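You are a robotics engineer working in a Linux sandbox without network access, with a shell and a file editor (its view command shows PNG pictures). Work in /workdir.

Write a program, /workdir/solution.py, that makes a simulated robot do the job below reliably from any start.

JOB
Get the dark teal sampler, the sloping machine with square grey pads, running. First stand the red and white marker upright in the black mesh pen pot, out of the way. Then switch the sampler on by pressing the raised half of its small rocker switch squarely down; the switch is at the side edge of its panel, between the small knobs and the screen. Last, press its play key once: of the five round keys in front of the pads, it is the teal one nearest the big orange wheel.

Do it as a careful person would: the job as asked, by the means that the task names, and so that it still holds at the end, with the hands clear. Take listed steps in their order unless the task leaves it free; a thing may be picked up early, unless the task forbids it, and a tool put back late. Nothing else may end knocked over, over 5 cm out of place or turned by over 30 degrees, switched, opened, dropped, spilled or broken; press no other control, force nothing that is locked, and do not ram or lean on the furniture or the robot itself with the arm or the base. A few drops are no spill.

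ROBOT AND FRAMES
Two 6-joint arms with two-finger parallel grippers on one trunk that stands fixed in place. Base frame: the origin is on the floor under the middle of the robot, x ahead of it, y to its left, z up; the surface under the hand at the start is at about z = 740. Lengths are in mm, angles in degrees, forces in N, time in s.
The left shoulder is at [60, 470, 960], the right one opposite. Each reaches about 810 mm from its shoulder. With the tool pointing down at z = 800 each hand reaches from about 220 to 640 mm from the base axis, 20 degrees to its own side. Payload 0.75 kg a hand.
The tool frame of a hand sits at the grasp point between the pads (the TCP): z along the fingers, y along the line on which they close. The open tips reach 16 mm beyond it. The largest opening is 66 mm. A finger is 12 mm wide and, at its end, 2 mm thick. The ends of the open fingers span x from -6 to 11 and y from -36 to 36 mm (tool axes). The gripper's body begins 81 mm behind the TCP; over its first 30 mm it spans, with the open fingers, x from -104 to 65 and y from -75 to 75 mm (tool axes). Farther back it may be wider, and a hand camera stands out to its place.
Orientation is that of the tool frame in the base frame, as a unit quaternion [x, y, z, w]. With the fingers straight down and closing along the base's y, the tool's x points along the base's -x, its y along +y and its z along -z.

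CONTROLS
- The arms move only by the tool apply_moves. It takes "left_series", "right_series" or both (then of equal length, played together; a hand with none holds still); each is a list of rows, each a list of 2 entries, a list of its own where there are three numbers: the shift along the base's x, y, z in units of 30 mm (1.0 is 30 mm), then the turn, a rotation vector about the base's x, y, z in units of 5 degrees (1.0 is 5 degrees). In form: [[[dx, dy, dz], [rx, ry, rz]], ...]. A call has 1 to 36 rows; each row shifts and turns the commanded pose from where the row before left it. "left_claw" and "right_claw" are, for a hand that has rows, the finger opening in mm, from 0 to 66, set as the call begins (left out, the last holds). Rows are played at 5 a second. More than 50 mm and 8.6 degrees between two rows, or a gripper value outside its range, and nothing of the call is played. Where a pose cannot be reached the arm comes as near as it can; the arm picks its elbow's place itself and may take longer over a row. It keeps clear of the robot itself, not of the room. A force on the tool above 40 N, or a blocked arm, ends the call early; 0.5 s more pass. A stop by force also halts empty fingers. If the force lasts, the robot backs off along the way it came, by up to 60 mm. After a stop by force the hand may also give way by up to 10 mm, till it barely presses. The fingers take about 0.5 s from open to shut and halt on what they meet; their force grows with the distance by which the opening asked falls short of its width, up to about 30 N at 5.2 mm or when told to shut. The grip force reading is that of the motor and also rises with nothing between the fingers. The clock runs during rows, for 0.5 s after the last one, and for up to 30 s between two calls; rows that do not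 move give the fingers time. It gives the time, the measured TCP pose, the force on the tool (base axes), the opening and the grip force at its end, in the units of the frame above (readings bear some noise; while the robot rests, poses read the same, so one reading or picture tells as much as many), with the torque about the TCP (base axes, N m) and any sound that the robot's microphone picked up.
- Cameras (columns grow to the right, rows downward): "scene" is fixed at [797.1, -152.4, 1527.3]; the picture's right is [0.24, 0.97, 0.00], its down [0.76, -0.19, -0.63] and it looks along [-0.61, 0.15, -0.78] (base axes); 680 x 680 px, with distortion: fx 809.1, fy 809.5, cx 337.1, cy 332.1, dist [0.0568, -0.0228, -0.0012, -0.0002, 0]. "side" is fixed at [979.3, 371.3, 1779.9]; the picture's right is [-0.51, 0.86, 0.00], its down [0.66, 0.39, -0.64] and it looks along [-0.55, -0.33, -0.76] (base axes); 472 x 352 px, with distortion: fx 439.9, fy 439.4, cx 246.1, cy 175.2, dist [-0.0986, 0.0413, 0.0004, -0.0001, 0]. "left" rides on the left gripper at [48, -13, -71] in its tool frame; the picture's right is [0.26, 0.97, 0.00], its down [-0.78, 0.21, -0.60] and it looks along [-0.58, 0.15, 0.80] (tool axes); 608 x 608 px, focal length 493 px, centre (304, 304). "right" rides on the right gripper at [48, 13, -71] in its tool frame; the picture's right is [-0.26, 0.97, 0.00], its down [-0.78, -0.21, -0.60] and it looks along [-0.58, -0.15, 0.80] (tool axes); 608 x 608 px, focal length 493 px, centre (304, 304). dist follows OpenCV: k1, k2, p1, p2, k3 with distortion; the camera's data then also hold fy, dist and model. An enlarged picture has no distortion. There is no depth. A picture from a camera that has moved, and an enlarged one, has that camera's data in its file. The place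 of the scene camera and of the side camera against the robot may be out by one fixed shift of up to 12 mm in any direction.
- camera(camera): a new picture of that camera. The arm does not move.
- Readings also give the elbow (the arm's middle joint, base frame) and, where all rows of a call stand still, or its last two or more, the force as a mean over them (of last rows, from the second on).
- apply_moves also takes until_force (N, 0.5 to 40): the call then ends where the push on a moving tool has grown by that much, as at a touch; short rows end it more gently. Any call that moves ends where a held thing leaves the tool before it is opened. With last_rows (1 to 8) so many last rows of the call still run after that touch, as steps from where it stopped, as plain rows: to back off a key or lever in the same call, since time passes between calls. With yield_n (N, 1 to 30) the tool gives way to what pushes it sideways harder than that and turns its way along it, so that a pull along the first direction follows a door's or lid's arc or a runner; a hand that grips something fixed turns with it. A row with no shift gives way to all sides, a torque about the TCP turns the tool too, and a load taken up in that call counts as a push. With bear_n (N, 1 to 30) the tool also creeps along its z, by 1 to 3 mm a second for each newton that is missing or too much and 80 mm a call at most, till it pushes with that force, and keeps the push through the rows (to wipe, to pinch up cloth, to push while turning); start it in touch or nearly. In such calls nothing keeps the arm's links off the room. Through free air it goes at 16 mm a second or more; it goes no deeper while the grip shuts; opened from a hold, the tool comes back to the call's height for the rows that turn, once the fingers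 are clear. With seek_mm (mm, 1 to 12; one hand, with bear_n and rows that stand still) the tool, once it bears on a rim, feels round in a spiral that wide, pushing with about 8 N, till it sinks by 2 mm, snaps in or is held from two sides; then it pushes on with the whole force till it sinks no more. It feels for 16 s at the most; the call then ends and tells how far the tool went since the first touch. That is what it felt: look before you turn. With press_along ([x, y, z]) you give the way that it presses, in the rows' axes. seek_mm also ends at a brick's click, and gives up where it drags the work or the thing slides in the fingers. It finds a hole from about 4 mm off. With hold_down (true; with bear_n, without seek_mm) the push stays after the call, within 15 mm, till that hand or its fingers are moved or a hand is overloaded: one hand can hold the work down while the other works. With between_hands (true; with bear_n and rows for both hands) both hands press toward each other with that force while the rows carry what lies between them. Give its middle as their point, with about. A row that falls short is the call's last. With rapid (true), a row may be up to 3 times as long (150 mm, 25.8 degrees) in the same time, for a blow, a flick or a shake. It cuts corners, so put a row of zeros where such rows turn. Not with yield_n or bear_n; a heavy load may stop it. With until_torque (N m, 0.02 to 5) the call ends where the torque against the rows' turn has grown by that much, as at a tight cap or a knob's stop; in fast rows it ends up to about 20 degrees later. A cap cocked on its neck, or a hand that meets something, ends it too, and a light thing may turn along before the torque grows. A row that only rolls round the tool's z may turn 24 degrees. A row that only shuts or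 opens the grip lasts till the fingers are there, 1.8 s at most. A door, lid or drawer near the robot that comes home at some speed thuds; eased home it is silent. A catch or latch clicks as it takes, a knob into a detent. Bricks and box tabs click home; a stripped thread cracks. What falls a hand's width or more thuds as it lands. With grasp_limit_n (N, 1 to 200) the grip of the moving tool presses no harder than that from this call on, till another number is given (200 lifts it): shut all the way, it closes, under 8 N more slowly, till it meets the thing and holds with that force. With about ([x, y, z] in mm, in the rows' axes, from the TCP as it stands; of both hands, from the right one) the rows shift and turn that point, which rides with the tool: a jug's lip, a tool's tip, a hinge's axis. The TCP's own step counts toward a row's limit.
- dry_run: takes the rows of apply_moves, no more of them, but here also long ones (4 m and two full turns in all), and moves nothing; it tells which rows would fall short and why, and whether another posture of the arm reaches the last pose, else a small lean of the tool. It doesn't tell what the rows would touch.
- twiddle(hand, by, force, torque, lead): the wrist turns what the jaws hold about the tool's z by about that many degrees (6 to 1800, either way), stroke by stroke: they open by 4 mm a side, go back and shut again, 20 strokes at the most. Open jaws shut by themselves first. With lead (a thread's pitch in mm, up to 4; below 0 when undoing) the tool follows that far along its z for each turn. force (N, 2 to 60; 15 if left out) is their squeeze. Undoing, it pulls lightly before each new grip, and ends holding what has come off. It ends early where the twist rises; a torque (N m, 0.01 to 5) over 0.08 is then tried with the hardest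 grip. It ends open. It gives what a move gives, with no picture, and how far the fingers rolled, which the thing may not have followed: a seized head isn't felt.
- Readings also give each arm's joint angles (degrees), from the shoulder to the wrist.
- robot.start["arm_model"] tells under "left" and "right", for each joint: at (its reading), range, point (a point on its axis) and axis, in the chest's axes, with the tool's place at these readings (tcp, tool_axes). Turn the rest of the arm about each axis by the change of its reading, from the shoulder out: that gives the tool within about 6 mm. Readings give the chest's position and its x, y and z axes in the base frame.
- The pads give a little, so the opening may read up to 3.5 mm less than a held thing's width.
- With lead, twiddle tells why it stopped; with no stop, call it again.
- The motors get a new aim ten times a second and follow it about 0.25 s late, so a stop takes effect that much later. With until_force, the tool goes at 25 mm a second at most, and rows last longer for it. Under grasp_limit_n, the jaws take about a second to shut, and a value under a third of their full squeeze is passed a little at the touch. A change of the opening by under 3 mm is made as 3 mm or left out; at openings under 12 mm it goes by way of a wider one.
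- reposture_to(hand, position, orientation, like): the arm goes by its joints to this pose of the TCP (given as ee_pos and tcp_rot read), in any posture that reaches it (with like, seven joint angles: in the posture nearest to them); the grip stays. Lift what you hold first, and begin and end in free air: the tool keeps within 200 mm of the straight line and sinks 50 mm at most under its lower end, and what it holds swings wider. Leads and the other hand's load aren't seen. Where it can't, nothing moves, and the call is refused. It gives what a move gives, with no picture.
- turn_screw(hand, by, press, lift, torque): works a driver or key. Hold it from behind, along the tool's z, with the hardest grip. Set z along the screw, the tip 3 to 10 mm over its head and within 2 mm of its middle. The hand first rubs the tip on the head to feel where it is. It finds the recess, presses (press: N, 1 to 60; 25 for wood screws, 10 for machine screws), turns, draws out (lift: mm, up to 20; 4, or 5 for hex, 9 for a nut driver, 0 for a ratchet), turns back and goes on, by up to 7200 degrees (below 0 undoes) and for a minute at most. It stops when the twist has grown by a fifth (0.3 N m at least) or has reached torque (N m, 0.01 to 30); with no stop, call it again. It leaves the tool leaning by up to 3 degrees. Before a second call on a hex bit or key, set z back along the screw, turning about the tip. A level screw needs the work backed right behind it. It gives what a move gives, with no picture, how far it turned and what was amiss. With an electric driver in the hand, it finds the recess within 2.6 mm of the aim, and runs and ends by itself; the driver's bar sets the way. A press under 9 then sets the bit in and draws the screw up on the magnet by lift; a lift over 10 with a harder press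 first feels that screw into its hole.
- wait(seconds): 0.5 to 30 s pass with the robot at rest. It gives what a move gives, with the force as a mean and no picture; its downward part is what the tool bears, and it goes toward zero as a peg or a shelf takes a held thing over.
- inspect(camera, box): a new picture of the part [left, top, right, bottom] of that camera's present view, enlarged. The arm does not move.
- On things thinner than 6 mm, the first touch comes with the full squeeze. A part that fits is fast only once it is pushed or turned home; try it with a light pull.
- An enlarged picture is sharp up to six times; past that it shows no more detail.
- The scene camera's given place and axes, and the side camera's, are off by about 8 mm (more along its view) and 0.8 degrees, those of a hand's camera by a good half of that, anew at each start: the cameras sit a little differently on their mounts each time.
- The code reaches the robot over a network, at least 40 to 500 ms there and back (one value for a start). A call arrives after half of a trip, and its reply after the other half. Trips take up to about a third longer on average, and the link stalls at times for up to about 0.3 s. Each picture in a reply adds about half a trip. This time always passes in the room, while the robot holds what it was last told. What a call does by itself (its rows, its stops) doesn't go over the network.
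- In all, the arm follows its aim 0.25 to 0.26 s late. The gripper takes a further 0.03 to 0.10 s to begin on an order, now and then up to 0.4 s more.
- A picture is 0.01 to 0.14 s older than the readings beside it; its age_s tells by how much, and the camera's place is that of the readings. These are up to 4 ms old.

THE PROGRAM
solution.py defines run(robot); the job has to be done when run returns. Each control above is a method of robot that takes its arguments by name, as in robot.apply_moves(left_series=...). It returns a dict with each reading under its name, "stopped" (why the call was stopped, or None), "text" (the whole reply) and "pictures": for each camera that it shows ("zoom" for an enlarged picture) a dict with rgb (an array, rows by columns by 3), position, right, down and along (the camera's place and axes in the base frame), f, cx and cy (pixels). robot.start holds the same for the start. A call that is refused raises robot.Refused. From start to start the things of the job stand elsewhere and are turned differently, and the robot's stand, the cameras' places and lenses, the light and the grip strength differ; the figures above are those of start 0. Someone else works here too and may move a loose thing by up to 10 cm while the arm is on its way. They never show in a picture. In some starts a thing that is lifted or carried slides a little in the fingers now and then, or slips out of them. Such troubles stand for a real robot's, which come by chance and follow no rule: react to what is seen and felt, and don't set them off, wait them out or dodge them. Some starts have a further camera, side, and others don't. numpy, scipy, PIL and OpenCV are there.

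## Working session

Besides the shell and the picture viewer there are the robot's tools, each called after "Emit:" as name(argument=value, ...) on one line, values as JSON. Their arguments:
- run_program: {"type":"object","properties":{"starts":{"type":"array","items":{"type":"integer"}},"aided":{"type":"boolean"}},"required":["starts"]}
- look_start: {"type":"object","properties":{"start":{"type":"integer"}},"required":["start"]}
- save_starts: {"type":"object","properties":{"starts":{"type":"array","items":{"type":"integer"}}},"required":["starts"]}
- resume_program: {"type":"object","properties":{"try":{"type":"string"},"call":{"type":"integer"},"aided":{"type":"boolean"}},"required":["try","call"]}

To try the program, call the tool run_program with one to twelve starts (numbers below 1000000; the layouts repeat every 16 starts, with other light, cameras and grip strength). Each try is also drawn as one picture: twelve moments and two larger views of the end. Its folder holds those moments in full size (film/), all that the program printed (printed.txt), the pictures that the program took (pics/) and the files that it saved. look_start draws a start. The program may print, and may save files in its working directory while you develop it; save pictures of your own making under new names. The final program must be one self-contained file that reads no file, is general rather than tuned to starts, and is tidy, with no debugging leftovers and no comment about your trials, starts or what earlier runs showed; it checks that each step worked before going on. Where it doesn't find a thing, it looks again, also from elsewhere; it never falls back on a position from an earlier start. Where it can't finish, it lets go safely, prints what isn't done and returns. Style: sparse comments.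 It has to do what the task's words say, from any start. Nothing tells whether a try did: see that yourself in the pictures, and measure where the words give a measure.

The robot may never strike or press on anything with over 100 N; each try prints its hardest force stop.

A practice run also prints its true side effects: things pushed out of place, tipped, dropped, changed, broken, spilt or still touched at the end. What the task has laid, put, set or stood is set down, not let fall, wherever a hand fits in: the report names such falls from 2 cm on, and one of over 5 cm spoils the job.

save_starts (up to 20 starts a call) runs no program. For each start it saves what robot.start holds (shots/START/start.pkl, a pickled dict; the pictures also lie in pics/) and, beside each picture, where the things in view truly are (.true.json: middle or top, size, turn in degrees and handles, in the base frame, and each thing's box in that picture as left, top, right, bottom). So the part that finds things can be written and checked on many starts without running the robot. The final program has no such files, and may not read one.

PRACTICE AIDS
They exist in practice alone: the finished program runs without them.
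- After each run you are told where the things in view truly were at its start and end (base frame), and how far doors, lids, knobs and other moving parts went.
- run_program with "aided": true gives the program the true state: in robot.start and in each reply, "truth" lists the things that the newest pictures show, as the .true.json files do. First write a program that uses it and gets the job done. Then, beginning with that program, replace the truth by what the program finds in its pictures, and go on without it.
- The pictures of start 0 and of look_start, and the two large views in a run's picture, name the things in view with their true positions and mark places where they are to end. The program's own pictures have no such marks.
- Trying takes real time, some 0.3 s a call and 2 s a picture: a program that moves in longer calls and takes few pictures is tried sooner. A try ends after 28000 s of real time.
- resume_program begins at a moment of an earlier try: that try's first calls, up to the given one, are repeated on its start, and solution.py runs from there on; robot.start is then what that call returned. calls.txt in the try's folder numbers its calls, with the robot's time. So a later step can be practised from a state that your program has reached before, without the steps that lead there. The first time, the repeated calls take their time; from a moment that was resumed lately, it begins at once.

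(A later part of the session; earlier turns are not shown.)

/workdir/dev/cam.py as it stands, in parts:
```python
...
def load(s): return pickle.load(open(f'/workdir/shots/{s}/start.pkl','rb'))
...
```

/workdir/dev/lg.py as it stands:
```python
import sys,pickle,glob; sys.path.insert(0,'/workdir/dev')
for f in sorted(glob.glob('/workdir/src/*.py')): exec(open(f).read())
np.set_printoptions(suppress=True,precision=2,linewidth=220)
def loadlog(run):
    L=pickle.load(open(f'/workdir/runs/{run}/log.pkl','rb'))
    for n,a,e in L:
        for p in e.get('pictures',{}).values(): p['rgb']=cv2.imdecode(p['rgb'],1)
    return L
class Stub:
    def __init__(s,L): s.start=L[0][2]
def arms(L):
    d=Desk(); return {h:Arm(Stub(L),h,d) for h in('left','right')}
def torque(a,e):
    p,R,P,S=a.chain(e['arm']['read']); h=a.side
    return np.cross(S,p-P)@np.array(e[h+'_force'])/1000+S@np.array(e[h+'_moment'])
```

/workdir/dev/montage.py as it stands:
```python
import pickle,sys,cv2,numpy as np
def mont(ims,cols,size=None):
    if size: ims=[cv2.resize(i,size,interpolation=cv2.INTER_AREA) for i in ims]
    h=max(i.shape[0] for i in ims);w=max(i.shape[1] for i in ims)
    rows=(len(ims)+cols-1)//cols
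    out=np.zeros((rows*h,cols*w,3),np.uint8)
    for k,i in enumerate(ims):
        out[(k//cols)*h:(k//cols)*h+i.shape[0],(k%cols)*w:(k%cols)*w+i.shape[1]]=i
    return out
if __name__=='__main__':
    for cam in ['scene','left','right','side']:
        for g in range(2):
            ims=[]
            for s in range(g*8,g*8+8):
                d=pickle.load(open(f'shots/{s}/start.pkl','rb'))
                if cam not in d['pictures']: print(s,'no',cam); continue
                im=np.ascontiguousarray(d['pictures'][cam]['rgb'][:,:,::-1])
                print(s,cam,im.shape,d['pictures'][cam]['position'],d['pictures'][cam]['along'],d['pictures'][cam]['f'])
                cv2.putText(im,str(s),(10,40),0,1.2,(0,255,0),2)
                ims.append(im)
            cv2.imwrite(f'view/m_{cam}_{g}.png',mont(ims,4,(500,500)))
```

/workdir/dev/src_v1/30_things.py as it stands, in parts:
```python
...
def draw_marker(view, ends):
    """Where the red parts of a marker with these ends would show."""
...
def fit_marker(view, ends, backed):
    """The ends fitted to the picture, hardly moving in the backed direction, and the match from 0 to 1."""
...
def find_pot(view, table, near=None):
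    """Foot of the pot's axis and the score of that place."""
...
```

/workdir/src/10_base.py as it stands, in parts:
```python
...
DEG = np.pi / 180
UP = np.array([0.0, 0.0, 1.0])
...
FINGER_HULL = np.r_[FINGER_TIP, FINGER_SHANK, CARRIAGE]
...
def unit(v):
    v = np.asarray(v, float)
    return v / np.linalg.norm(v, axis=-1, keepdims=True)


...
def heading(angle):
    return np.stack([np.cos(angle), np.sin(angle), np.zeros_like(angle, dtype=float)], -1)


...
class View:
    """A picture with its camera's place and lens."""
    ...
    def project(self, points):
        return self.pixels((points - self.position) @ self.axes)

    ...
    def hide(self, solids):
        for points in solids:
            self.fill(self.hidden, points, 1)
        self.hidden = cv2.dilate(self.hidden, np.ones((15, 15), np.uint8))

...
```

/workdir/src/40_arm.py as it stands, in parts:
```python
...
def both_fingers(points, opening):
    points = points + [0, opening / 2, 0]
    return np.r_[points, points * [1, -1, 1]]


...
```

```bash
cd /workdir; cat dev/k1.py | head -50; ls runs/024_start11; head -c 1500 runs/024_start11/printed.txt; python3 - <<'EOF'
import json
R=json.load(open('/workdir/runs/026_start6/res.json'))
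print([(r['down'],r['d'],r['now'],round(r['low'],1)) for r in R[:40]])
EOF
```

```text
def run(robot):
    job = Job(robot)
    job.find_sampler()
    arm = job.arms[1]
    job.make_way(arm); job.calibrate(arm)
    desk = job.desk; n = desk.axes[:, 2]
    def now(name='play'):
        return [t['now'] for t in SPY.truth if name + ' key' in t['name']]
    for name, key, styles in (('play', PLAY_KEY, KEY_STYLES[:1]), ('play', PLAY_KEY, [(0, 0, 0)]), ('stop', PLAY_KEY - [0, 40, 0], [(0, 0, 0)])):
        _, axes, tip = press_plan(arm, key, styles)
        if axes is None:
            out = unit((desk.on_panel(key) - arm.shoulder) * [1, 1, 0]); axes = frame(-n, -out); tip = FINGER_TIP.mean(0) * [1, 0, 1]; arm.claw = 0.0
        arm.look_at(desk.on_panel(key), 250) if arm.claw else None
        touch = desk.on_panel(key) - axes @ tip
        arm.travel(arm.solve(touch + 50 * n, axes))
        arm.settle(touch + 20 * n, axes, (2.5, 5), n); arm.settle(touch + 5 * n, axes, (1.6, 2.5), n)
        at, turned = arm.pose(); above = (at - touch) @ n; o = []
        def step(h, sense):
            q = arm.invert(at + (h - above) * n, turned, arm.posture)
            q2 = arm.invert(at + (h - above - 1) * n, turned, arm.posture)
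            aim = q - arm.errors[:6] + arm.lags(q, arm.sense) + sense * np.eye(6)[1]
            (p, a), (p2, a2) = arm.pose(arm.aim), arm.pose(aim)
            arm.clicks = 0
            arm.play([[((p2 - p) / 30).tolist(), (rotvec(a2 @ a.T) / (5 * DEG)).tolist()], [[0, 0, 0], [0, 0, 0]]]); arm.aim = aim
            o.append('%.1f:%.1f/%s%s' % (h, (arm.pose()[0] - touch) @ n, now(name), '*' * arm.clicks))
        for h in np.arange(min(above, 3), -7, -0.5): step(h, 0)
        print(name, 'down', *o); o = []
        for h in np.arange(-5, 34, 1.0):
            step(h, 0)
            if now(name) == [0] and (arm.pose()[0] - touch) @ n > 2: break
        print(name, 'up', *o)
        arm.line(touch + 50 * n, axes, free=False)
calls.txt
film
film.png
log.pkl
notes.txt
pics
printed.txt
solution.py
play down 3.0:2.3/[-0.0] 2.5:1.8/[-0.0] 2.0:1.4/[0.0] 1.5:0.8/[0.3] 1.0:0.6/[0.5] 0.5:0.4/[0.7] 0.0:-0.1/[1.2] -0.5:-0.4/[1.4]* -1.0:-0.6/[1.6] -1.5:-0.9/[1.9] -2.0:-1.1/[2.0] -2.5:-1.2/[2.0] -3.0:-1.5/[2.0] -3.5:-1.5/[2.0] -4.0:-1.4/[2.0] -4.5:-1.4/[2.0] -5.0:-1.5/[2.0] -5.5:-1.5/[2.0] -6.0:-1.5/[2.0] -6.5:-1.5/[2.0]
play up -5.0:-1.5/[2.0] -4.0:-1.5/[2.0] -3.0:-1.5/[2.0] -2.0:-1.4/[2.0] -1.0:-1.3/[2.0] 0.0:-1.3/[2.0] 1.0:-1.2/[2.0] 2.0:-1.2/[2.0] 3.0:-1.1/[2.0] 4.0:-0.9/[2.0] 5.0:-0.9/[2.0] 6.0:-0.8/[2.0] 7.0:-0.8/[1.9] 8.0:-0.7/[1.8] 9.0:-0.7/[1.8] 10.0:-0.6/[1.7] 11.0:-0.3/[1.6]* 12.0:-0.2/[1.5] 13.0:-0.0/[1.4] 14.0:0.2/[1.3] 15.0:0.3/[1.2] 16.0:0.4/[1.1] 17.0:0.4/[1.0] 18.0:0.6/[0.7] 19.0:0.8/[0.5] 20.0:1.1/[0.2] 21.0:1.4/[-0.0] 22.0:1.7/[-0.0] 23.0:2.1/[-0.0]
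play down 3.0:3.4/[-0.0] 2.5:3.1/[-0.0] 2.0:2.5/[-0.0] 1.5:2.0/[-0.0] 1.0:0.8/[0.2] 0.5:0.3/[0.7] 0.0:0.1/[1.0] -0.5:-0.2/[1.2]* -1.0:-0.6/[1.5] -1.5:-0.8/[1.7] -2.0:-1.1/[2.0] -2.5:-1.3/[2.0] -3.0:-1.5/[2.0] -3.5:-1.5/[2.0] -4.0:-1.5/[2.0] -4.5:-1.5/[2.0] -5.0:-1.5/[2.0] -5.5:-1.5/[2.0] -6.0:-1.6/[2.0] -6.5:-1.6/[2.0]
play up -5.0:-1.6/[2.0] -4.0:-1.6/[2.0] -3.0:-1.5/[2.0] -2.0:-1.5/[2.0] -1.0:-1.4/[2.0] 0.0:-1.4/[2.0] 1.0:-1.3/[2.0] 2.0:-1.1/[2.0] 3.0:-1.0/[2.0] 4.0:-1.0/[2.0] 5.0:-0.9/[2.0] 6.0:-0.8/[1.9] 7.0:-0.6/[2.0] 8.0:-0.5/[1.8] 9.0:-0.4/[1.7] 10.0:-0.2/[1.6]* 11.0:-0.0/[1.5] 12.0:0.1/[1.4] 13.0:0.2/[1.3] 14.0:0.3/[1.2] 15.0:0.4/[1.1] 16.0:0.7/[1.1] 17.0:1.0/[0.9] 18.0:1.1/[0.7] 19.0:1.5/[0.5] 20.0:1.7/[0.[([0.6, 4.5], 1, [2.0], -2.0), ([-1.2, 1.2], 1, [2.0], -1.9), ([0.6, 4.5], 1, [2.0], -1.9), ([-1.2, 1.2], 1, [1.4], -1.2), ([1.2, 3.2], 1, [2.0], -1.8), ([1.2, 3.2], 1, [1.8], -1.7), ([-1.2, 1.2], 1, [1.2], -0.8), ([1.2, 5], 1, [2.0], -2.2), ([1.2, 3.2], 1, [2.0], -1.9), ([-1.2, 1.2], 1, [1.5], -0.9), ([-1.2, 1.2], 1, [2.0], -1.6), ([-1.2, 1.2], 1, [1.3], -0.9), ([1.2, 3.2], 1, [1.4], -1.1), ([1.2, 3.2], 1, [2.0], -1.8), ([-1.2, 1.2], 1, [1.3], -1.0), ([1.2, 5], 1, [2.0], -1.6), ([-1.2, 1.2], 1, [1.5], -1.1), ([1.2, 5], 1, [2.0], -1.7), ([1.2, 3.2], 1, [2.0], -1.8), ([-1.2, 1.2], 1, [2.0], -1.6), ([1.2, 5], 1, [2.0], -1.9), ([1.2, 3.2], 1, [2.0], -2.0), ([0.6, 4.5], 1, [2.0], -2.0), ([0.6, 4.5], 1, [2.0], -1.9), ([1.2, 5], 1, [2.0], -1.8), ([-1.2, 1.2], 1, [1.3], -1.2), ([0.6, 4.5], 1, [2.0], -1.9), ([0.6, 4.5], 1, [2.0], -2.1), ([1.2, 5], 0, [0.0], 0.4), ([1.2, 3.2], 1, [1.2], -0.8), ([-1.2, 1.2], 1, [2.0], -1.8), ([-1.2, 1.2], 1, [1.6], -1.0), ([-1.2, 1.2], 2, [2.0], -1.5), ([1.2, 5], 1, [2.0], -2.0), ([1.2, 5], 1, [2.0], -1.6), ([0.6, 4.5], 1, [2.0], -1.8),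 ([0.6, 4.5], 1, [2.0], -1.6), ([1.2, 3.2], 1, [2.0], -1.6), ([0.6, 4.5], 1, [2.0], -1.9), ([-1.2, 1.2], 1, [1.3], -0.7)]
```

```bash
cd /workdir; n(){ grep -v "reply \[\]" runs/$1/notes.txt | sed 's/ band .*//' | cut -c1-200; }; n 027_start11 | sed -n '1,/pick plan/p' | head -70
```

```text
#2 t=1 anchor left True aim-read [  0.  -11.4  -3.6   0.    0.9  -0.1]
#3 t=6 travel l [  5.  -16.5 102.7  -0.   93.9  -0. ] at [ 329.2  445.  1085.6] miss [-0.8 -1.5  0.6]
#4 t=7 anchor right True aim-read [ -0.2 -13.3  -2.    0.8  -2.1  -0.4]
#5 t=13 travel r [  5.  -16.5 102.7  -0.   93.9  -0. ] at [ 329.8 -446.5 1084.5] miss [-0.2  0.  -0.5]
#7 t=13 find_pot [391. 231. 740.] 0.45 m [325. 118. 749.]/-151 p [398. 262. 789.]/-150
#7 t=13 find_marker False m [325. 118. 749.]/-151 p [398. 262. 789.]/-150
#7 t=13 find_pot [391. 231. 740.] 0.45 m [325. 118. 749.]/-151 p [398. 262. 789.]/-150
#7 t=13 find_pot [414. 262. 740.] 0.73 m [325. 118. 749.]/-151 p [398. 262. 789.]/-150
#8 t=22 travel l [41.9 47.  44.5 32.7 55.7 53.9] at [500.  -43.2 972. ] miss [ 2.2 -0.   0.8]
#9 t=22 fit left 1 dq [-0.   0.4 -0.4  2.6 -1.   0.7] mnt [ 0.2  0.1 -0.1] [-0.1  0.5  0.5] org [608.7   7.  820.7] 25.6 res [0.1] fing -1.00
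#9 t=22 sightings left 1
#11 t=31 travel l [ 49.5  35.   71.4  -2.5  15.6 162.8] at [502.1 -42.2 978.2] miss [-0.3  1.9 -3. ]
#12 t=31 fit left 2 dq [-0.   0.2 -0.3  3.5  0.1 -0.6] mnt [ 0.3 -0.1  0. ] [-3.   2.2 -0.9] org [607.6   7.1 820.5] 24.1 res [0.2 0.1] fing -1.00
#12 t=31 sightings left 2
#14 t=42 travel l [ 56.3  47.6  41.3 -31.9  58.  -95.5] at [506.7 -36.8 979.6] miss [ 0.1  0.8 -2.5]
#15 t=42 fit left 3 dq [ 0.  -0.3  0.1  3.3  0.2 -0.3] mnt [ 0.5 -0.2 -0. ] [-2.9  2.6 -0.4] org [606.5   8.5 822.6] 24.3 res [0.2 0.3 0.2] fing -1.00
#15 t=42 sightings left 3
#16 t=50 travel l [ 57.6  32.7  85.6 -79.4  29.9 -37. ] at [475.3  -0.4 942.6] miss [0.2 0.7 2.2]
#17 t=50 fit left 4 dq [-0.   0.  -0.3  3.4  0.4 -0.5] mnt [ 0.4 -0.1  0. ] [-3.9  3.2  1.8] org [607.7   6.4 819.7] 24.2 res [0.4 0.3 0.3 0.4] fing -1.00
#17 t=50 sightings left 4
#18 t=54 travel l [  68.    48.7   51.3  -22.    83.7 -109. ] at [335.8  -8.4 874.7] miss [ 1.3  3.9 -1.3]
#19 t=54 fingers left 51
#19 t=54 fit left 4 dq [ 0.  -0.1 -0.1  3.5  0.3 -0.7] mnt [ 0.3 -0.   0. ] [-5.2  3.6  4.4] org [608.6   4.9 817.2] 24.1 res [0.3 0.4 0.5 0.3] fing 0.58
#20 t=58 travel l [  45.6   16.5   87.6  -22.    80.6 -105.7] at [408.6 218.2 972.9] miss [ 1.6 -2.8  0.1]
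#21 t=58 find_pot [394.  253.  739.2] 0.76 m [325. 118. 749.]/-151 p [398. 262. 789.]/-150
#22 t=62 travel l [  18.    39.2   68.9  -43.1   44.9 -116.8] at [685.4 370.  918.1] miss [ 2.5  0.7 -1.8]
#23 t=62 find_marker False m [325. 118. 749.]/-151
#24 t=65 travel l [ 23.5  14.3 109.4 -85.2  35.9 -65.3] at [571.5 371.  968.1] miss [-2.9 -2.1 -3.6]
#25 t=65 find_marker False m [325. 118. 749.]/-151
#26 t=73 travel l [  5.  -16.5 102.7  -0.   93.9  -0. ] at [ 329.7  450.5 1085. ] miss [-0.3  4.   0. ]
#28 t=73 find_marker False m [325. 118. 749.]/-151 p [398. 262. 789.]/-150
#29 t=79 travel l [-3.6 37.4 72.9 44.4 42.8 75.4] at [677.3 413.2 917.2] miss [-2.1 -0.9  0.6]
#30 t=79 find_marker False m [325. 118. 749.]/-151
#31 t=83 travel l [  7.8  27.7  66.7  -1.1  45.6 161.6] at [ 675.3  389.  1022.5] miss [1.1 0.9 0.4]
#32 t=83 find_marker False m [325. 118. 749.]/-151
#33 t=86 travel l [  1.4  36.   71.4  -0.8  32.5 161.2] at [697.7 454.8 921.7] miss [-1.5 -0.7 -3.2]
#34 t=86 find_marker False m [325. 118. 749.]/-151
#35 t=88 reply ['stopped in row 9 (left hand): the force on the tool passed its limit at 40 N (the readings are from after the stop); the commanded']
#36 t=89 anchor left True aim-read [  1.8 -15.9  -5.   -2.    1.6   3.2]
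#37 t=90 travel l [-17.   38.2  53.   37.6  62.  124.1] at [ 687.5  549.3 1011.9] miss [ 0.2 -0.1  1.2]
#38 t=90 find_marker False m [325. 118. 749.]/-151
#38 t=90 find_marker [336.5 116.5 748.2] m [325. 118. 749.]/-151
#39 t=96 travel l [ 38.3  11.3 105.9  33.1  53.7  84.5] at [343.7 135.1 932.7] miss [ 2.1 -1.   0.8]
#40 t=96 find_marker [316.6 108.6 748.2] m [325. 118. 749.]/-151 p [398. 262. 789.]/-150
#40 t=96 pick plan left 24 [280.3  88.2 757.7] held [-107.   -0.   23.   27.    0.    6.] lean 7
```

```bash
cd /workdir; cat dev/pics.py; python3 - <<'EOF'
import sys; sys.path.insert(0,'dev')
from lg import *
L=loadlog('027_start11')
P=[(i+1,c,p) for i,(n,a,e) in enumerate(L) for c,p in e.get('pictures',{}).items() if n=='camera']
print([(i,c) for i,c,p in P])
ims=[cv2.resize(p['rgb'],(600,int(600*p['rgb'].shape[0]/p['rgb'].shape[1])))[...,::-1] for i,c,p in P if i in (6,7,34,38)]
ims=[np.pad(i,((0,600-i.shape[0]),(0,0),(0,0))) for i in ims]
cv2.imwrite('view/a.png',np.vstack([np.hstack(ims[:2]),np.hstack(ims[2:4])]))
EOF
```

```text
import sys,glob,cv2; sys.path.insert(0,'/workdir/dev')
from montage import mont
run,pat,cols,size=sys.argv[1],sys.argv[2],int(sys.argv[3]),int(sys.argv[4])
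F=sorted(glob.glob(f'/workdir/runs/{run}/pics/*{pat}.png'))
if len(sys.argv)>5: F=eval('F['+sys.argv[5]+']') if ':' in sys.argv[5] else [F[int(i)] for i in sys.argv[5].split(',')]
ims=[]
for f in F:
    im=cv2.resize(cv2.imread(f),(size,size),interpolation=cv2.INTER_AREA); cv2.putText(im,f.split('/')[-1][:-4],(5,18),0,0.55,(0,255,0),1); ims.append(im)
cv2.imwrite('/workdir/view/a.png',mont(ims,cols)); print(len(ims))
[(6, 'scene'), (7, 'side'), (9, 'left'), (12, 'left'), (15, 'left'), (17, 'left'), (19, 'left'), (21, 'left'), (23, 'left'), (25, 'left'), (27, 'scene'), (28, 'side'), (30, 'left'), (32, 'left'), (34, 'left'), (38, 'left'), (40, 'left'), (42, 'left'), (44, 'left'), (46, 'left'), (51, 'left'), (53, 'left'), (55, 'left'), (57, 'left'), (60, 'left'), (62, 'side'), (63, 'left'), (66, 'left'), (71, 'left'), (73, 'left'), (83, 'left'), (87, 'right'), (89, 'right'), (91, 'right'), (94, 'right'), (96, 'right')]
```

View /workdir/view/a.png

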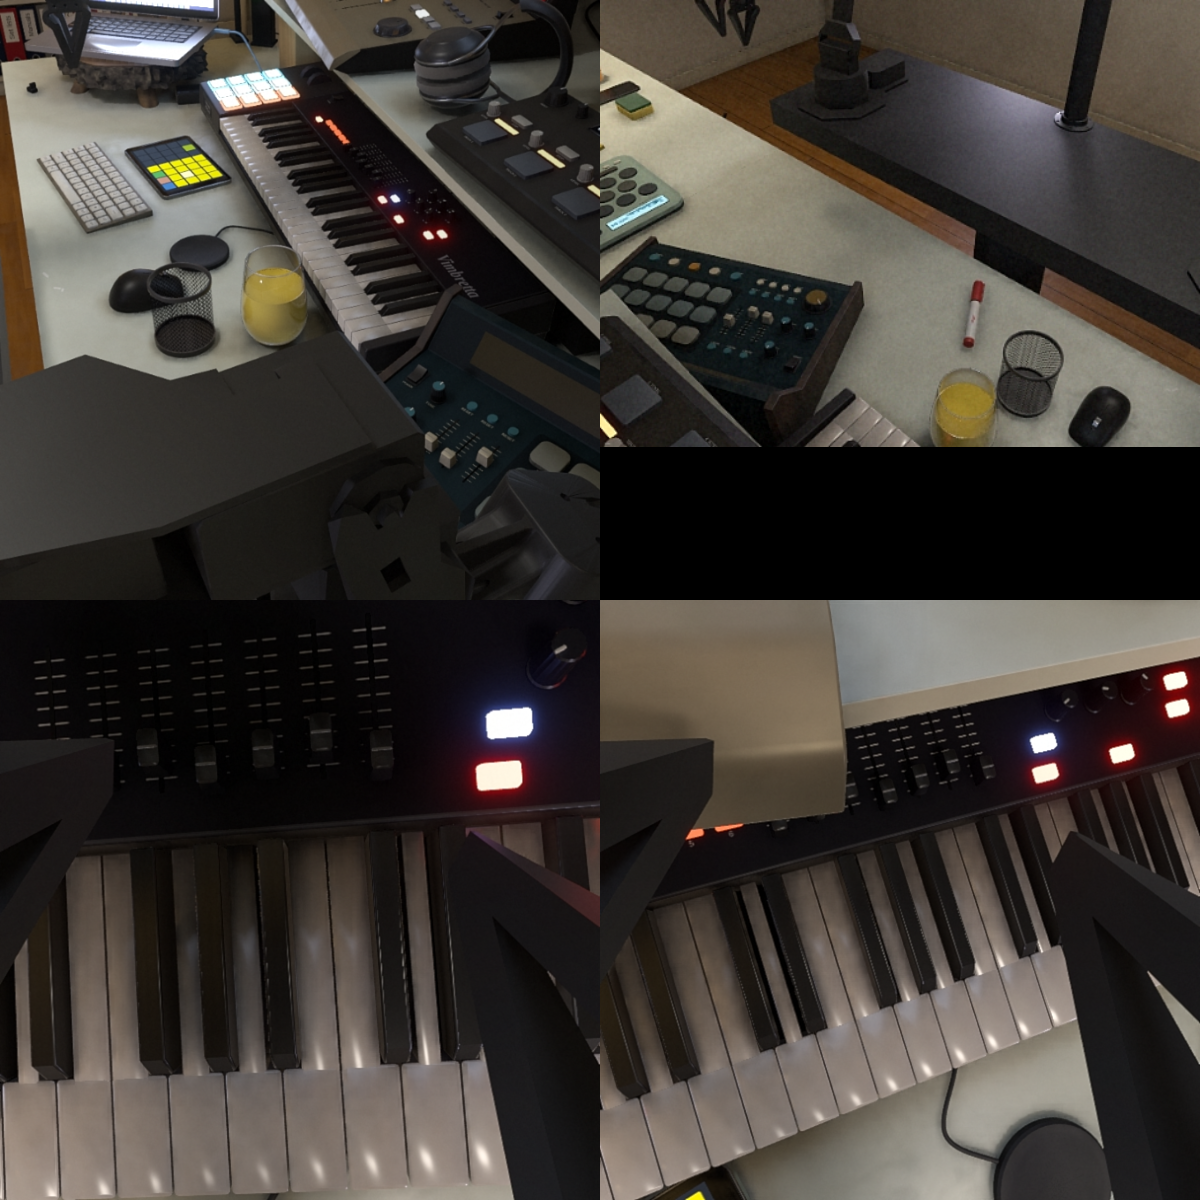

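```bash
cd /workdir; cat > dev/hv.py <<'EOF'
from lg import *
from montage import mont
ims=[]
for run in sys.argv[1:]:
    L=loadlog(run); k=0
    for i,(n,a,e) in enumerate(L):
        s=e.get('snap')
        if not s or not len(s['load']): continue
        p,R=s['pose']; ends=p+s['load'][[0,-1]]@R.T
        if abs(ends[0,2]-ends[1,2])<110 or ends[:,2].min()<s['table']+100: continue
        v=View(e['pictures'][s['side']]); v.position,v.axes=s['pos'],s['axes']
        v.hide(np.split(p+both_fingers(FINGER_HULL,s['opening'])@R.T,2))
        pl,sc=find_pot(v,s['table'],s['pot'])
        T={t['name']:t for t in e.get('truth',[]) if 'centre' in t}
        print(run,i+1,'pot',s['pot'],'found',pl,'%.2f'%sc)
        im=v.rgb.astype(np.uint8)[...,::-1].copy()
        ring=heading(np.arange(28)*np.pi/14)
        for c,col in ((s['pot'],(0,255,0)),(pl,(0,0,255))):
            for h in (3,96.5):
                for u in v.project(c+h*UP+38.5*ring):
                    if np.isfinite(u).all(): cv2.circle(im,tuple(int(x) for x in u),2,col,-1)
        if k==0: ims.append(cv2.resize(im,(400,400),interpolation=cv2.INTER_AREA))
        k+=1
cv2.imwrite('/workdir/view/a.png',mont(ims,4))
EOF
cd dev; python3 hv.py 027_start{6,11,12,7,4,14} 023_start{3,5,13} 022_start{2,8} 021_start10
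```

```text
027_start6 35 pot [236.   242.   740.57] found [233.   242.   740.57] 0.45
027_start11 63 pot [394.   253.   739.22] found [396.   253.   739.22] 0.36
027_start12 35 pot [280.   268.   740.78] found [282.   268.   740.78] 0.41
027_start7 37 pot [252.   293.   739.19] found [252.   292.   739.19] 0.50
027_start4 37 pot [501.   -40.   739.94] found [501.   -40.   739.94] 0.40
027_start4 41 pot [501.   -40.   739.94] found [501.   -40.   739.94] 0.29
027_start14 35 pot [315.  185.  738.5] found [316.  185.  738.5] 0.48
023_start3 37 pot [271.   221.   737.77] found [271.   220.   737.77] 0.30
023_start5 34 pot [388.   218.   740.88] found [388.   216.   740.88] 0.37
023_start13 46 pot [407.   141.   738.63] found [406.   138.   738.63] 0.38
022_start2 35 pot [299.   248.   739.17] found [262.   310.   739.17] 0.20
022_start8 36 pot [284.   244.   740.27] found [288.   243.   740.27] 0.40Traceback (most recent call last):
  File "/workdir/dev/hv.py", line 8, in <module>
    if not s or not len(s['load']): continue
                        ~^^^^^^^^
KeyError: 'load'
```

View /workdir/view/a.png

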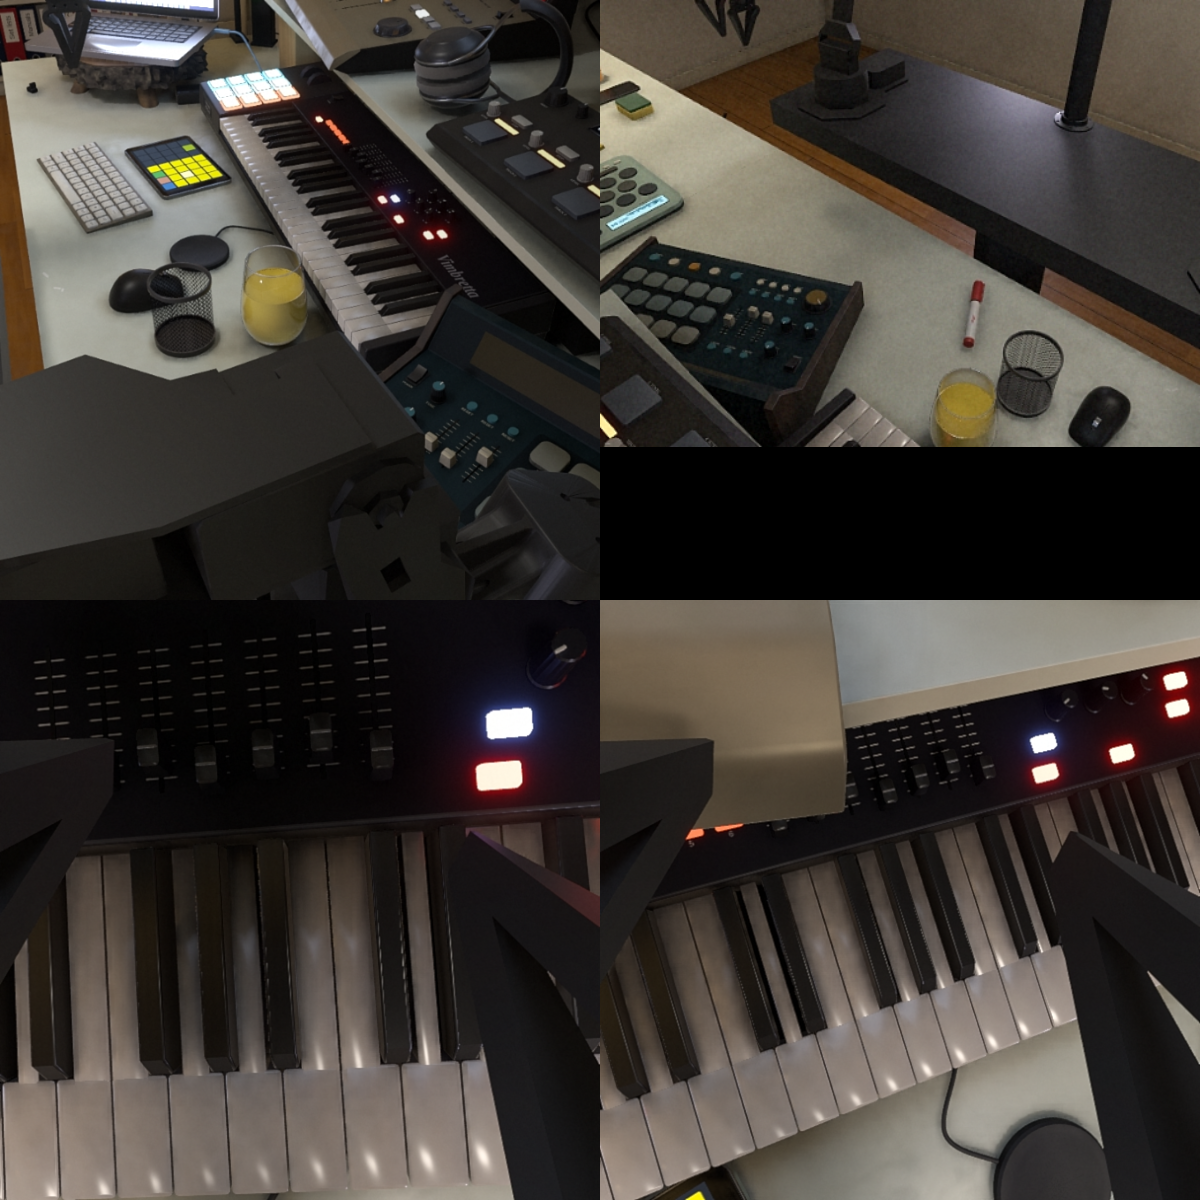

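```bash
cd /workdir/dev; python3 hv.py 027_start{6,11,12,7,4,14} 023_start{3,5,13} 022_start{2,8,3} | tail -3
```

```text
022_start2 35 pot [299.   248.   739.17] found [262.   310.   739.17] 0.20
022_start8 36 pot [284.   244.   740.27] found [288.   243.   740.27] 0.40
022_start3 31 pot [272.   220.   736.76] found [273.   219.   736.76] 0.38
```

View /workdir/view/a.png

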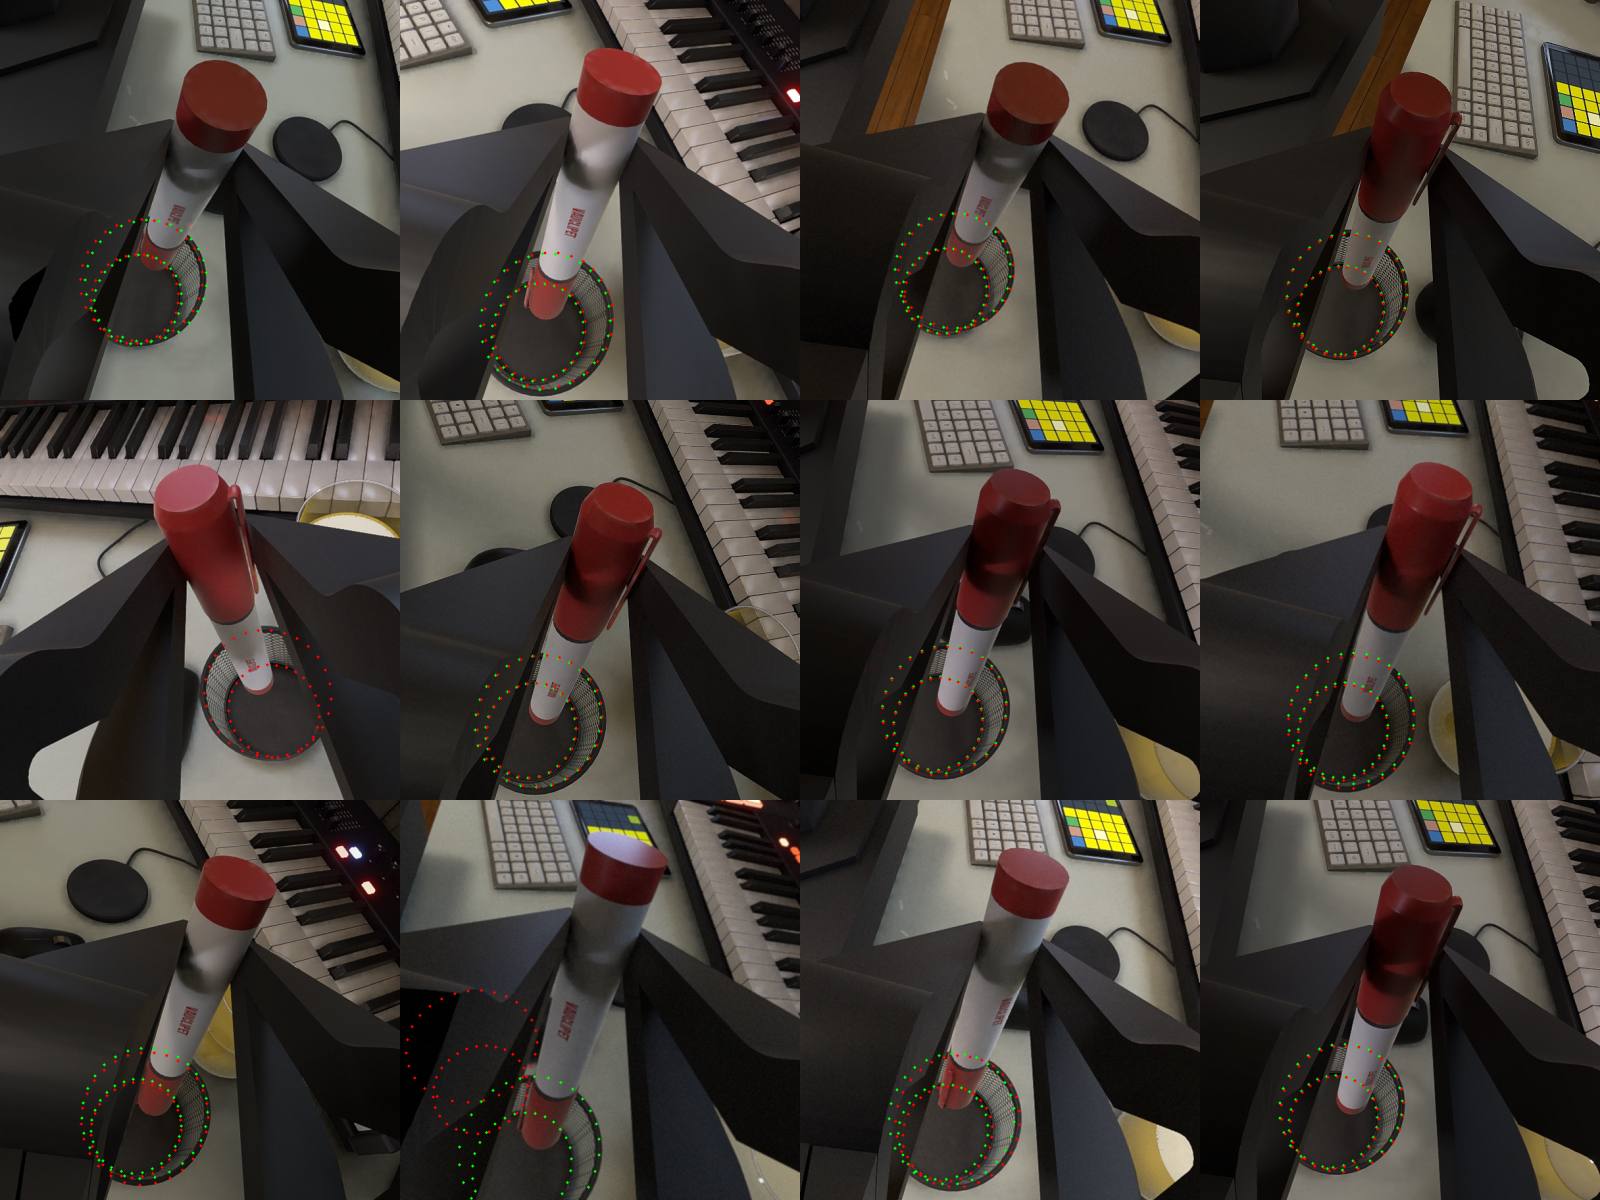

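```bash
cd /workdir; cat > dev/hv2.py <<'EOF'
from lg import *
def match_of(view,ends):
    near = cv2.dilate(draw_marker(view, ends), np.ones((121, 121), np.uint8))
    red = view.red().astype(np.uint8) & near; shown=(1-view.hidden)|red; d=draw_marker(view,ends)
    return 2*cv2.countNonZero(d&red)/(cv2.countNonZero(d&shown)+cv2.countNonZero(red)+200)
for run in sys.argv[1:]:
    L=loadlog(run); first=None; print(run)
    for i,(n,a,e) in enumerate(L):
        s=e.get('snap')
        if not s: continue
        if not len(s['load']): first=None; continue
        if first is None: first=s['load'][[0,-1]]
        p,R=s['pose']; ends=p+first@R.T
        v=View(e['pictures'][s['side']]); v.position,v.axes=s['pos'],s['axes']
        v.hide(np.split(p+both_fingers(FINGER_HULL,s['opening'])@R.T,2))
        f,m=fit_marker(v,ends,R[:,1])
        T={t['name']:t for t in e.get('truth',[]) if 'centre' in t}; c=np.array(T['marker pen']['centre']) if 'marker pen' in T else np.zeros(3)
        ang=np.arccos(np.clip(unit(f[1]-f[0])@unit(ends[1]-ends[0]),-1,1))/DEG
        print('  #%d op %.1f planned %.2f fit %.2f'%(i+1,s['opening'],match_of(v,ends),m),'shift',((f-ends)@R).round().ravel(),'ang %.1f'%ang,'planned-true',(ends.mean(0)-c).round(1),'fit-true',(f.mean(0)-c).round(1))
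EOF
cd dev; python3 hv2.py 027_start{6,11,12,7,4,14} 023_start{3,5,13,11,12,6} 022_start{2,8,3,4,13}
```

```text
027_start6
  #32 op 15.7 planned 0.93 fit 0.98 shift [-1. -0.  1. -1. -1.  1.] ang 0.3 planned-true [-6.8 -0.7  2. ] fit-true [-6.2  0.7  1.5]
  #35 op 15.6 planned 0.89 fit 0.98 shift [-1. -1.  0.  1. -0.  4.] ang 2.0 planned-true [-3.7 -1.6  2.5] fit-true [-4.1  0.2  1.2]
  #38 op 15.6 planned 0.89 fit 0.98 shift [-1. -1.  0.  1. -0.  4.] ang 2.0 planned-true [-3.6 -2.4  2.9] fit-true [-4.  -0.6  1.8]
027_start11
  #60 op 15.4 planned 0.93 fit 0.96 shift [-0.  1.  0. -1.  0. -0.] ang 0.4 planned-true [-6.3 -6.8  1.2] fit-true [-6.5 -7.4  1.2]
  #63 op 15.4 planned 0.94 fit 0.98 shift [-0.  1.  0.  0. -1.  1.] ang 0.8 planned-true [ -4.8 -10.1   0.7] fit-true [-4.7 -9.5  0.5]
  #66 op 15.4 planned 0.86 fit 0.96 shift [-1.  1. -1.  1.  0.  7.] ang 3.6 planned-true [ -6.1 -12.6   2.5] fit-true [ -4.3 -10.4   1.3]
027_start12
  #32 op 15.7 planned 0.94 fit 0.98 shift [-0.  1.  0. -1.  0. -0.] ang 0.2 planned-true [-4.5  2.7  2.2] fit-true [-4.6  3.3  2.4]
  #35 op 15.4 planned 0.94 fit 0.98 shift [-1.  1.  1. -1.  0.  0.] ang 0.3 planned-true [-1.9  1.7  2.2] fit-true [-1.6  1.6  1.4]
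  #38 op 15.4 planned 0.95 fit 0.98 shift [-0.  1.  0. -1.  0. -0.] ang 0.3 planned-true [-2.2  2.4  2.8] fit-true [-1.8  2.   2.4]
027_start7
  #34 op 19.2 planned 0.87 fit 0.92 shift [ 0. -0. -1. -0. -2. -2.] ang 0.8 planned-true [ 3.5  2.5 -0.6] fit-true [2.8 1.8 0.7]
  #37 op 19.0 planned 0.90 fit 0.95 shift [ 1. -1.  2.  0. -1.  0.] ang 0.8 planned-true [3.8 0.7 1.3] fit-true [2.6 1.5 1.4]
  #40 op 19.0 planned 0.90 fit 0.96 shift [ 1. -1.  1.  0. -1. -0.] ang 0.7 planned-true [ 4.4 -0.   2.1] fit-true [3.3 0.5 2.4]
027_start4
  #33 op 18.8 planned 0.81 fit 0.90 shift [ 4. -0. -3.  1. -2. -9.] ang 3.0 planned-true [-7.9  9.5  0.7] fit-true [-4.6 12.5  5.6]
  #37 op 18.8 planned 0.79 fit 0.88 shift [ 2.  0. -2.  0. -2. -7.] ang 2.5 planned-true [-9.1 14.5  0.7] fit-true [-11.9  16.3   3.7]
  #41 op 18.8 planned 0.81 fit 0.91 shift [  8.   0.   6.   1.  -1. -11.] ang 7.9 planned-true [-9.6 13.2  0.9] fit-true [-9.6 13.5  6.1]
  #44 op 18.8 planned 0.82 fit 0.90 shift [ 2.  0. -2.  0. -2. -7.] ang 2.5 planned-true [-10.3  14.3   1. ] fit-true [-12.7  16.    4.3]
027_start14
  #32 op 18.5 planned 0.91 fit 0.94 shift [-1. -1. -1. -1. -0. -2.] ang 0.6 planned-true [8.1 9.8 0.1] fit-true [7.6 9.7 1.6]
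  #35 op 18.2 planned 0.93 fit 0.95 shift [-0. -1. -0. -1. -0. -2.] ang 0.8 planned-true [3.4 8.1 2.1] fit-true [2.5 7.  2.3]
  #38 op 18.2 planned 0.93 fit 0.95 shift [-0. -0. -1. -1. -0. -1.] ang 0.4 planned-true [4.  7.8 1.6] fit-true [3.4 6.9 1.6]
023_start3
  #33 op 19.2 planned 0.85 fit 0.91 shift [ 1. -0. -1.  0. -2. -5.] ang 1.8 planned-true [-0.5  1.6 -0.8] fit-true [-2.  -0.3  1.4]
  #37 op 19.2 planned 0.87 fit 0.94 shift [-0. -1. -0. -1. -3. -2.] ang 1.1 planned-true [-1.   1.2 -0.8] fit-true [-2.8  0.3 -0.5]
  #40 op 19.2 planned 0.84 fit 0.91 shift [-1. -0.  0. -1. -2. -2.] ang 1.2 planned-true [-0.8  0.8 -0.8] fit-true [-2.4  0.  -1.5]
023_start5
  #31 op 18.8 planned 0.89 fit 0.94 shift [ 0. -1. -1. -0. -2. -1.] ang 0.6 planned-true [-19.4 -14.    1.9] fit-true [-18.4 -13.5   2.9]
  #34 op 18.8 planned 0.90 fit 0.96 shift [ 0. -1. -1.  0. -2. -1.] ang 0.6 planned-true [-13.7 -18.6   1.3] fit-true [-15.1 -18.9   1.9]
  #37 op 18.4 planned 0.91 fit 0.95 shift [ 1. -1. -0.  0. -2. -2.] ang 0.8 planned-true [-13.6 -19.    1.7] fit-true [-15.1 -19.5   2.6]
023_start13
  #43 op 15.5 planned 0.84 fit 0.97 shift [-1. -2.  1. -1. -1. -0.] ang 0.5 planned-true [-5.9  3.4  0.1] fit-true [-5.   1.7  0.2]
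  #46 op 15.5 planned 0.83 fit 0.98 shift [-1. -2.  0. -1. -1. -0.] ang 0.3 planned-true [-2.5 -2.6  0.6] fit-true [-4.2 -2.1 -0.4]
  #49 op 15.5 planned 0.78 fit 0.97 shift [-2. -2.  0. -2. -2.  2.] ang 0.7 planned-true [-2.3 -2.4  2.1] fit-true [-3.8 -1.5 -0.1]
023_start11
  #57 op 17.7 planned 0.90 fit 0.91 shift [ 0. -0. -0.  0. -1. -2.] ang 0.5 planned-true [-6.6 -7.1  1.2] fit-true [-6.6 -8.   2. ]
  #60 op 17.7 planned 0.94 fit 0.97 shift [ 1. -1. -1.  1. -1. -3.] ang 1.0 planned-true [ -5.2 -10.2  -0.1] fit-true [ -6.7 -11.1   1.3]
  #63 op 17.7 planned 0.94 fit 0.97 shift [ 1. -1. -1.  0. -1. -3.] ang 0.9 planned-true [-4.9 -9.8  0.2] fit-true [ -6.2 -10.6   1.4]
023_start12
  #32 op 15.7 planned 0.93 fit 0.98 shift [-0.  1. -0. -0.  0. -0.] ang 0.2 planned-true [-4.7  2.9  2.4] fit-true [-4.9  3.3  2.7]
  #35 op 15.7 planned 0.94 fit 0.98 shift [-1.  1.  0. -1.  0. -0.] ang 0.2 planned-true [-2.5  2.   2.2] fit-true [-2.1  1.7  1.6]
  #38 op 15.7 planned 0.94 fit 0.98 shift [-0.  1. -0. -1.  1. -1.] ang 0.2 planned-true [-1.5  2.4  2.8] fit-true [-1.   1.7  2.6]
023_start6
  #32 op 15.6 planned 0.94 fit 0.98 shift [-1. -0.  1. -1. -0.  1.] ang 0.1 planned-true [-7.2 -0.   2.8] fit-true [-6.7  0.9  2.7]
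  #35 op 15.6 planned 0.92 fit 0.97 shift [-1. -0.  1. -1. -1.  1.] ang 0.2 planned-true [-3.1  0.3  3. ] fit-true [-3.6  0.5  1.8]
  #38 op 15.6 planned 0.84 fit 0.97 shift [-3. -1.  1. -2.  0.  1.] ang 0.5 planned-true [-3.6  0.3  5.2] fit-true [-3.7 -0.1  2.6]
022_start2
  #33 op 15.5 planned 0.88 fit 0.92 shift [-1.  1.  3. -2.  0. -1.] ang 1.9 planned-true [-8.7 -4.7 -0.3] fit-true [-10.   -5.6  -1.4]
  #35 op 15.5 planned 0.79 fit 0.84 shift [-1.  1.  1. -1. -1.  0.] ang 1.0 planned-true [-5.7 -5.  -1. ] fit-true [-5.7 -4.4 -1.8]
  #38 op 15.5 planned 0.79 fit 0.84 shift [-1.  1.  3. -1. -1. -1.] ang 1.8 planned-true [-5.7 -4.6 -0.7] fit-true [-5.6 -4.  -2.3]
022_start8
  #33 op 15.6 planned 0.93 fit 0.97 shift [-1. -1.  1. -1.  1. -0.] ang 0.7 planned-true [10.6  8.2  0.8] fit-true [10.4  8.8  0.7]
  #36 op 15.6 planned 0.83 fit 0.91 shift [-1. -1.  2. -1. -0.  1.] ang 0.4 planned-true [8.  9.5 0.9] fit-true [ 7.4 10.5 -1. ]
  #39 op 15.6 planned 0.71 fit 0.81 shift [-2. -1.  4. -3. -0.  1.] ang 1.4 planned-true [8.8 9.  1.1] fit-true [ 8.3 10.3 -2.6]
022_start3
  #29 op 19.2 planned 0.87 fit 0.91 shift [ 0.  0. -0. -1. -2. -3.] ang 1.5 planned-true [-0.2 -0.3 -2.5] fit-true [-0.4 -1.5 -1. ]
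  #31 op 19.2 planned 0.88 fit 0.95 shift [-0. -0.  0. -1. -2. -2.] ang 1.4 planned-true [-1.1  1.2 -0.8] fit-true [-2.4  0.4 -1. ]
  #34 op 19.2 planned 0.84 fit 0.91 shift [-1. -1.  1. -2. -2. -2.] ang 1.6 planned-true [-1.9  1.6 -0.6] fit-true [-3.4  1.  -1.6]
022_start4
  #28 op 19.1 planned 0.82 fit 0.91 shift [-0. -0. -1. -1. -3. -2.] ang 1.2 planned-true [-9.   9.5  1.8] fit-true [-9.7 10.8  3.2]
  #30 op 18.8 planned 0.81 fit 0.85 shift [ 2.  0. -1.  1. -1. -4.] ang 1.6 planned-true [-11.6  14.6   2. ] fit-true [-12.8  15.5   4.7]
  #33 op 18.8 planned 0.85 fit 0.91 shift [ 2. -0. -1.  2. -1. -3.] ang 1.1 planned-true [-12.1  14.9   1.8] fit-true [-12.8  15.9   4.6]
022_start13
  #32 op 15.5 planned 0.91 fit 0.98 shift [-1. -1.  1. -1. -0.  0.] ang 0.4 planned-true [-5.   1.4 -0.1] fit-true [-4.2  0.6 -0.4]
  #34 op 15.5 planned 0.87 fit 0.98 shift [-1. -1. -1.  1. -0.  5.] ang 2.9 planned-true [-4.3 -4.9 -0.2] fit-true [-4.  -2.8 -1.1]
  #37 op 15.5 planned 0.87 fit 0.97 shift [-1. -1. -1.  1. -0.  5.] ang 2.7 planned-true [-3.9 -4.3  0.4] fit-true [-3.6 -2.2 -0.6]
```

```bash
cd /workdir; cat > dev/hv3.py <<'EOF'
from lg import *
from montage import mont
ims=[]
for run,idx in (('027_start4',(33,41)),('022_start4',(30,)),('023_start3',(33,)),('027_start7',(34,)),('027_start14',(32,))):
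    L=loadlog(run); first=None
    for i,(n,a,e) in enumerate(L):
        s=e.get('snap')
        if not s: continue
        if not len(s['load']): first=None; continue
        if first is None: first=s['load'][[0,-1]]
        if i+1 not in idx: continue
        p,R=s['pose']; ends=p+first@R.T
        v=View(e['pictures'][s['side']]); v.position,v.axes=s['pos'],s['axes']
        v.hide(np.split(p+both_fingers(FINGER_HULL,s['opening'])@R.T,2))
        f,m=fit_marker(v,ends,R[:,1])
        im=(255*(v.rgb/255)**0.7).astype(np.uint8)[...,::-1].copy()
        for M,col in ((v.red().astype(np.uint8),(0,255,255)),(draw_marker(v,ends),(0,255,0)),(draw_marker(v,f),(255,128,0)),(v.hidden,(200,200,200))):
            cv2.drawContours(im,cv2.findContours(M,cv2.RETR_LIST,cv2.CHAIN_APPROX_NONE)[0],-1,col,1)
        ims.append(im[40:540,130:480])
cv2.imwrite('/workdir/view/a.png',cv2.resize(mont(ims,3),None,fx=1.3,fy=1.3))
EOF
cd dev; python3 hv3.py
```

```text
(no output)
```

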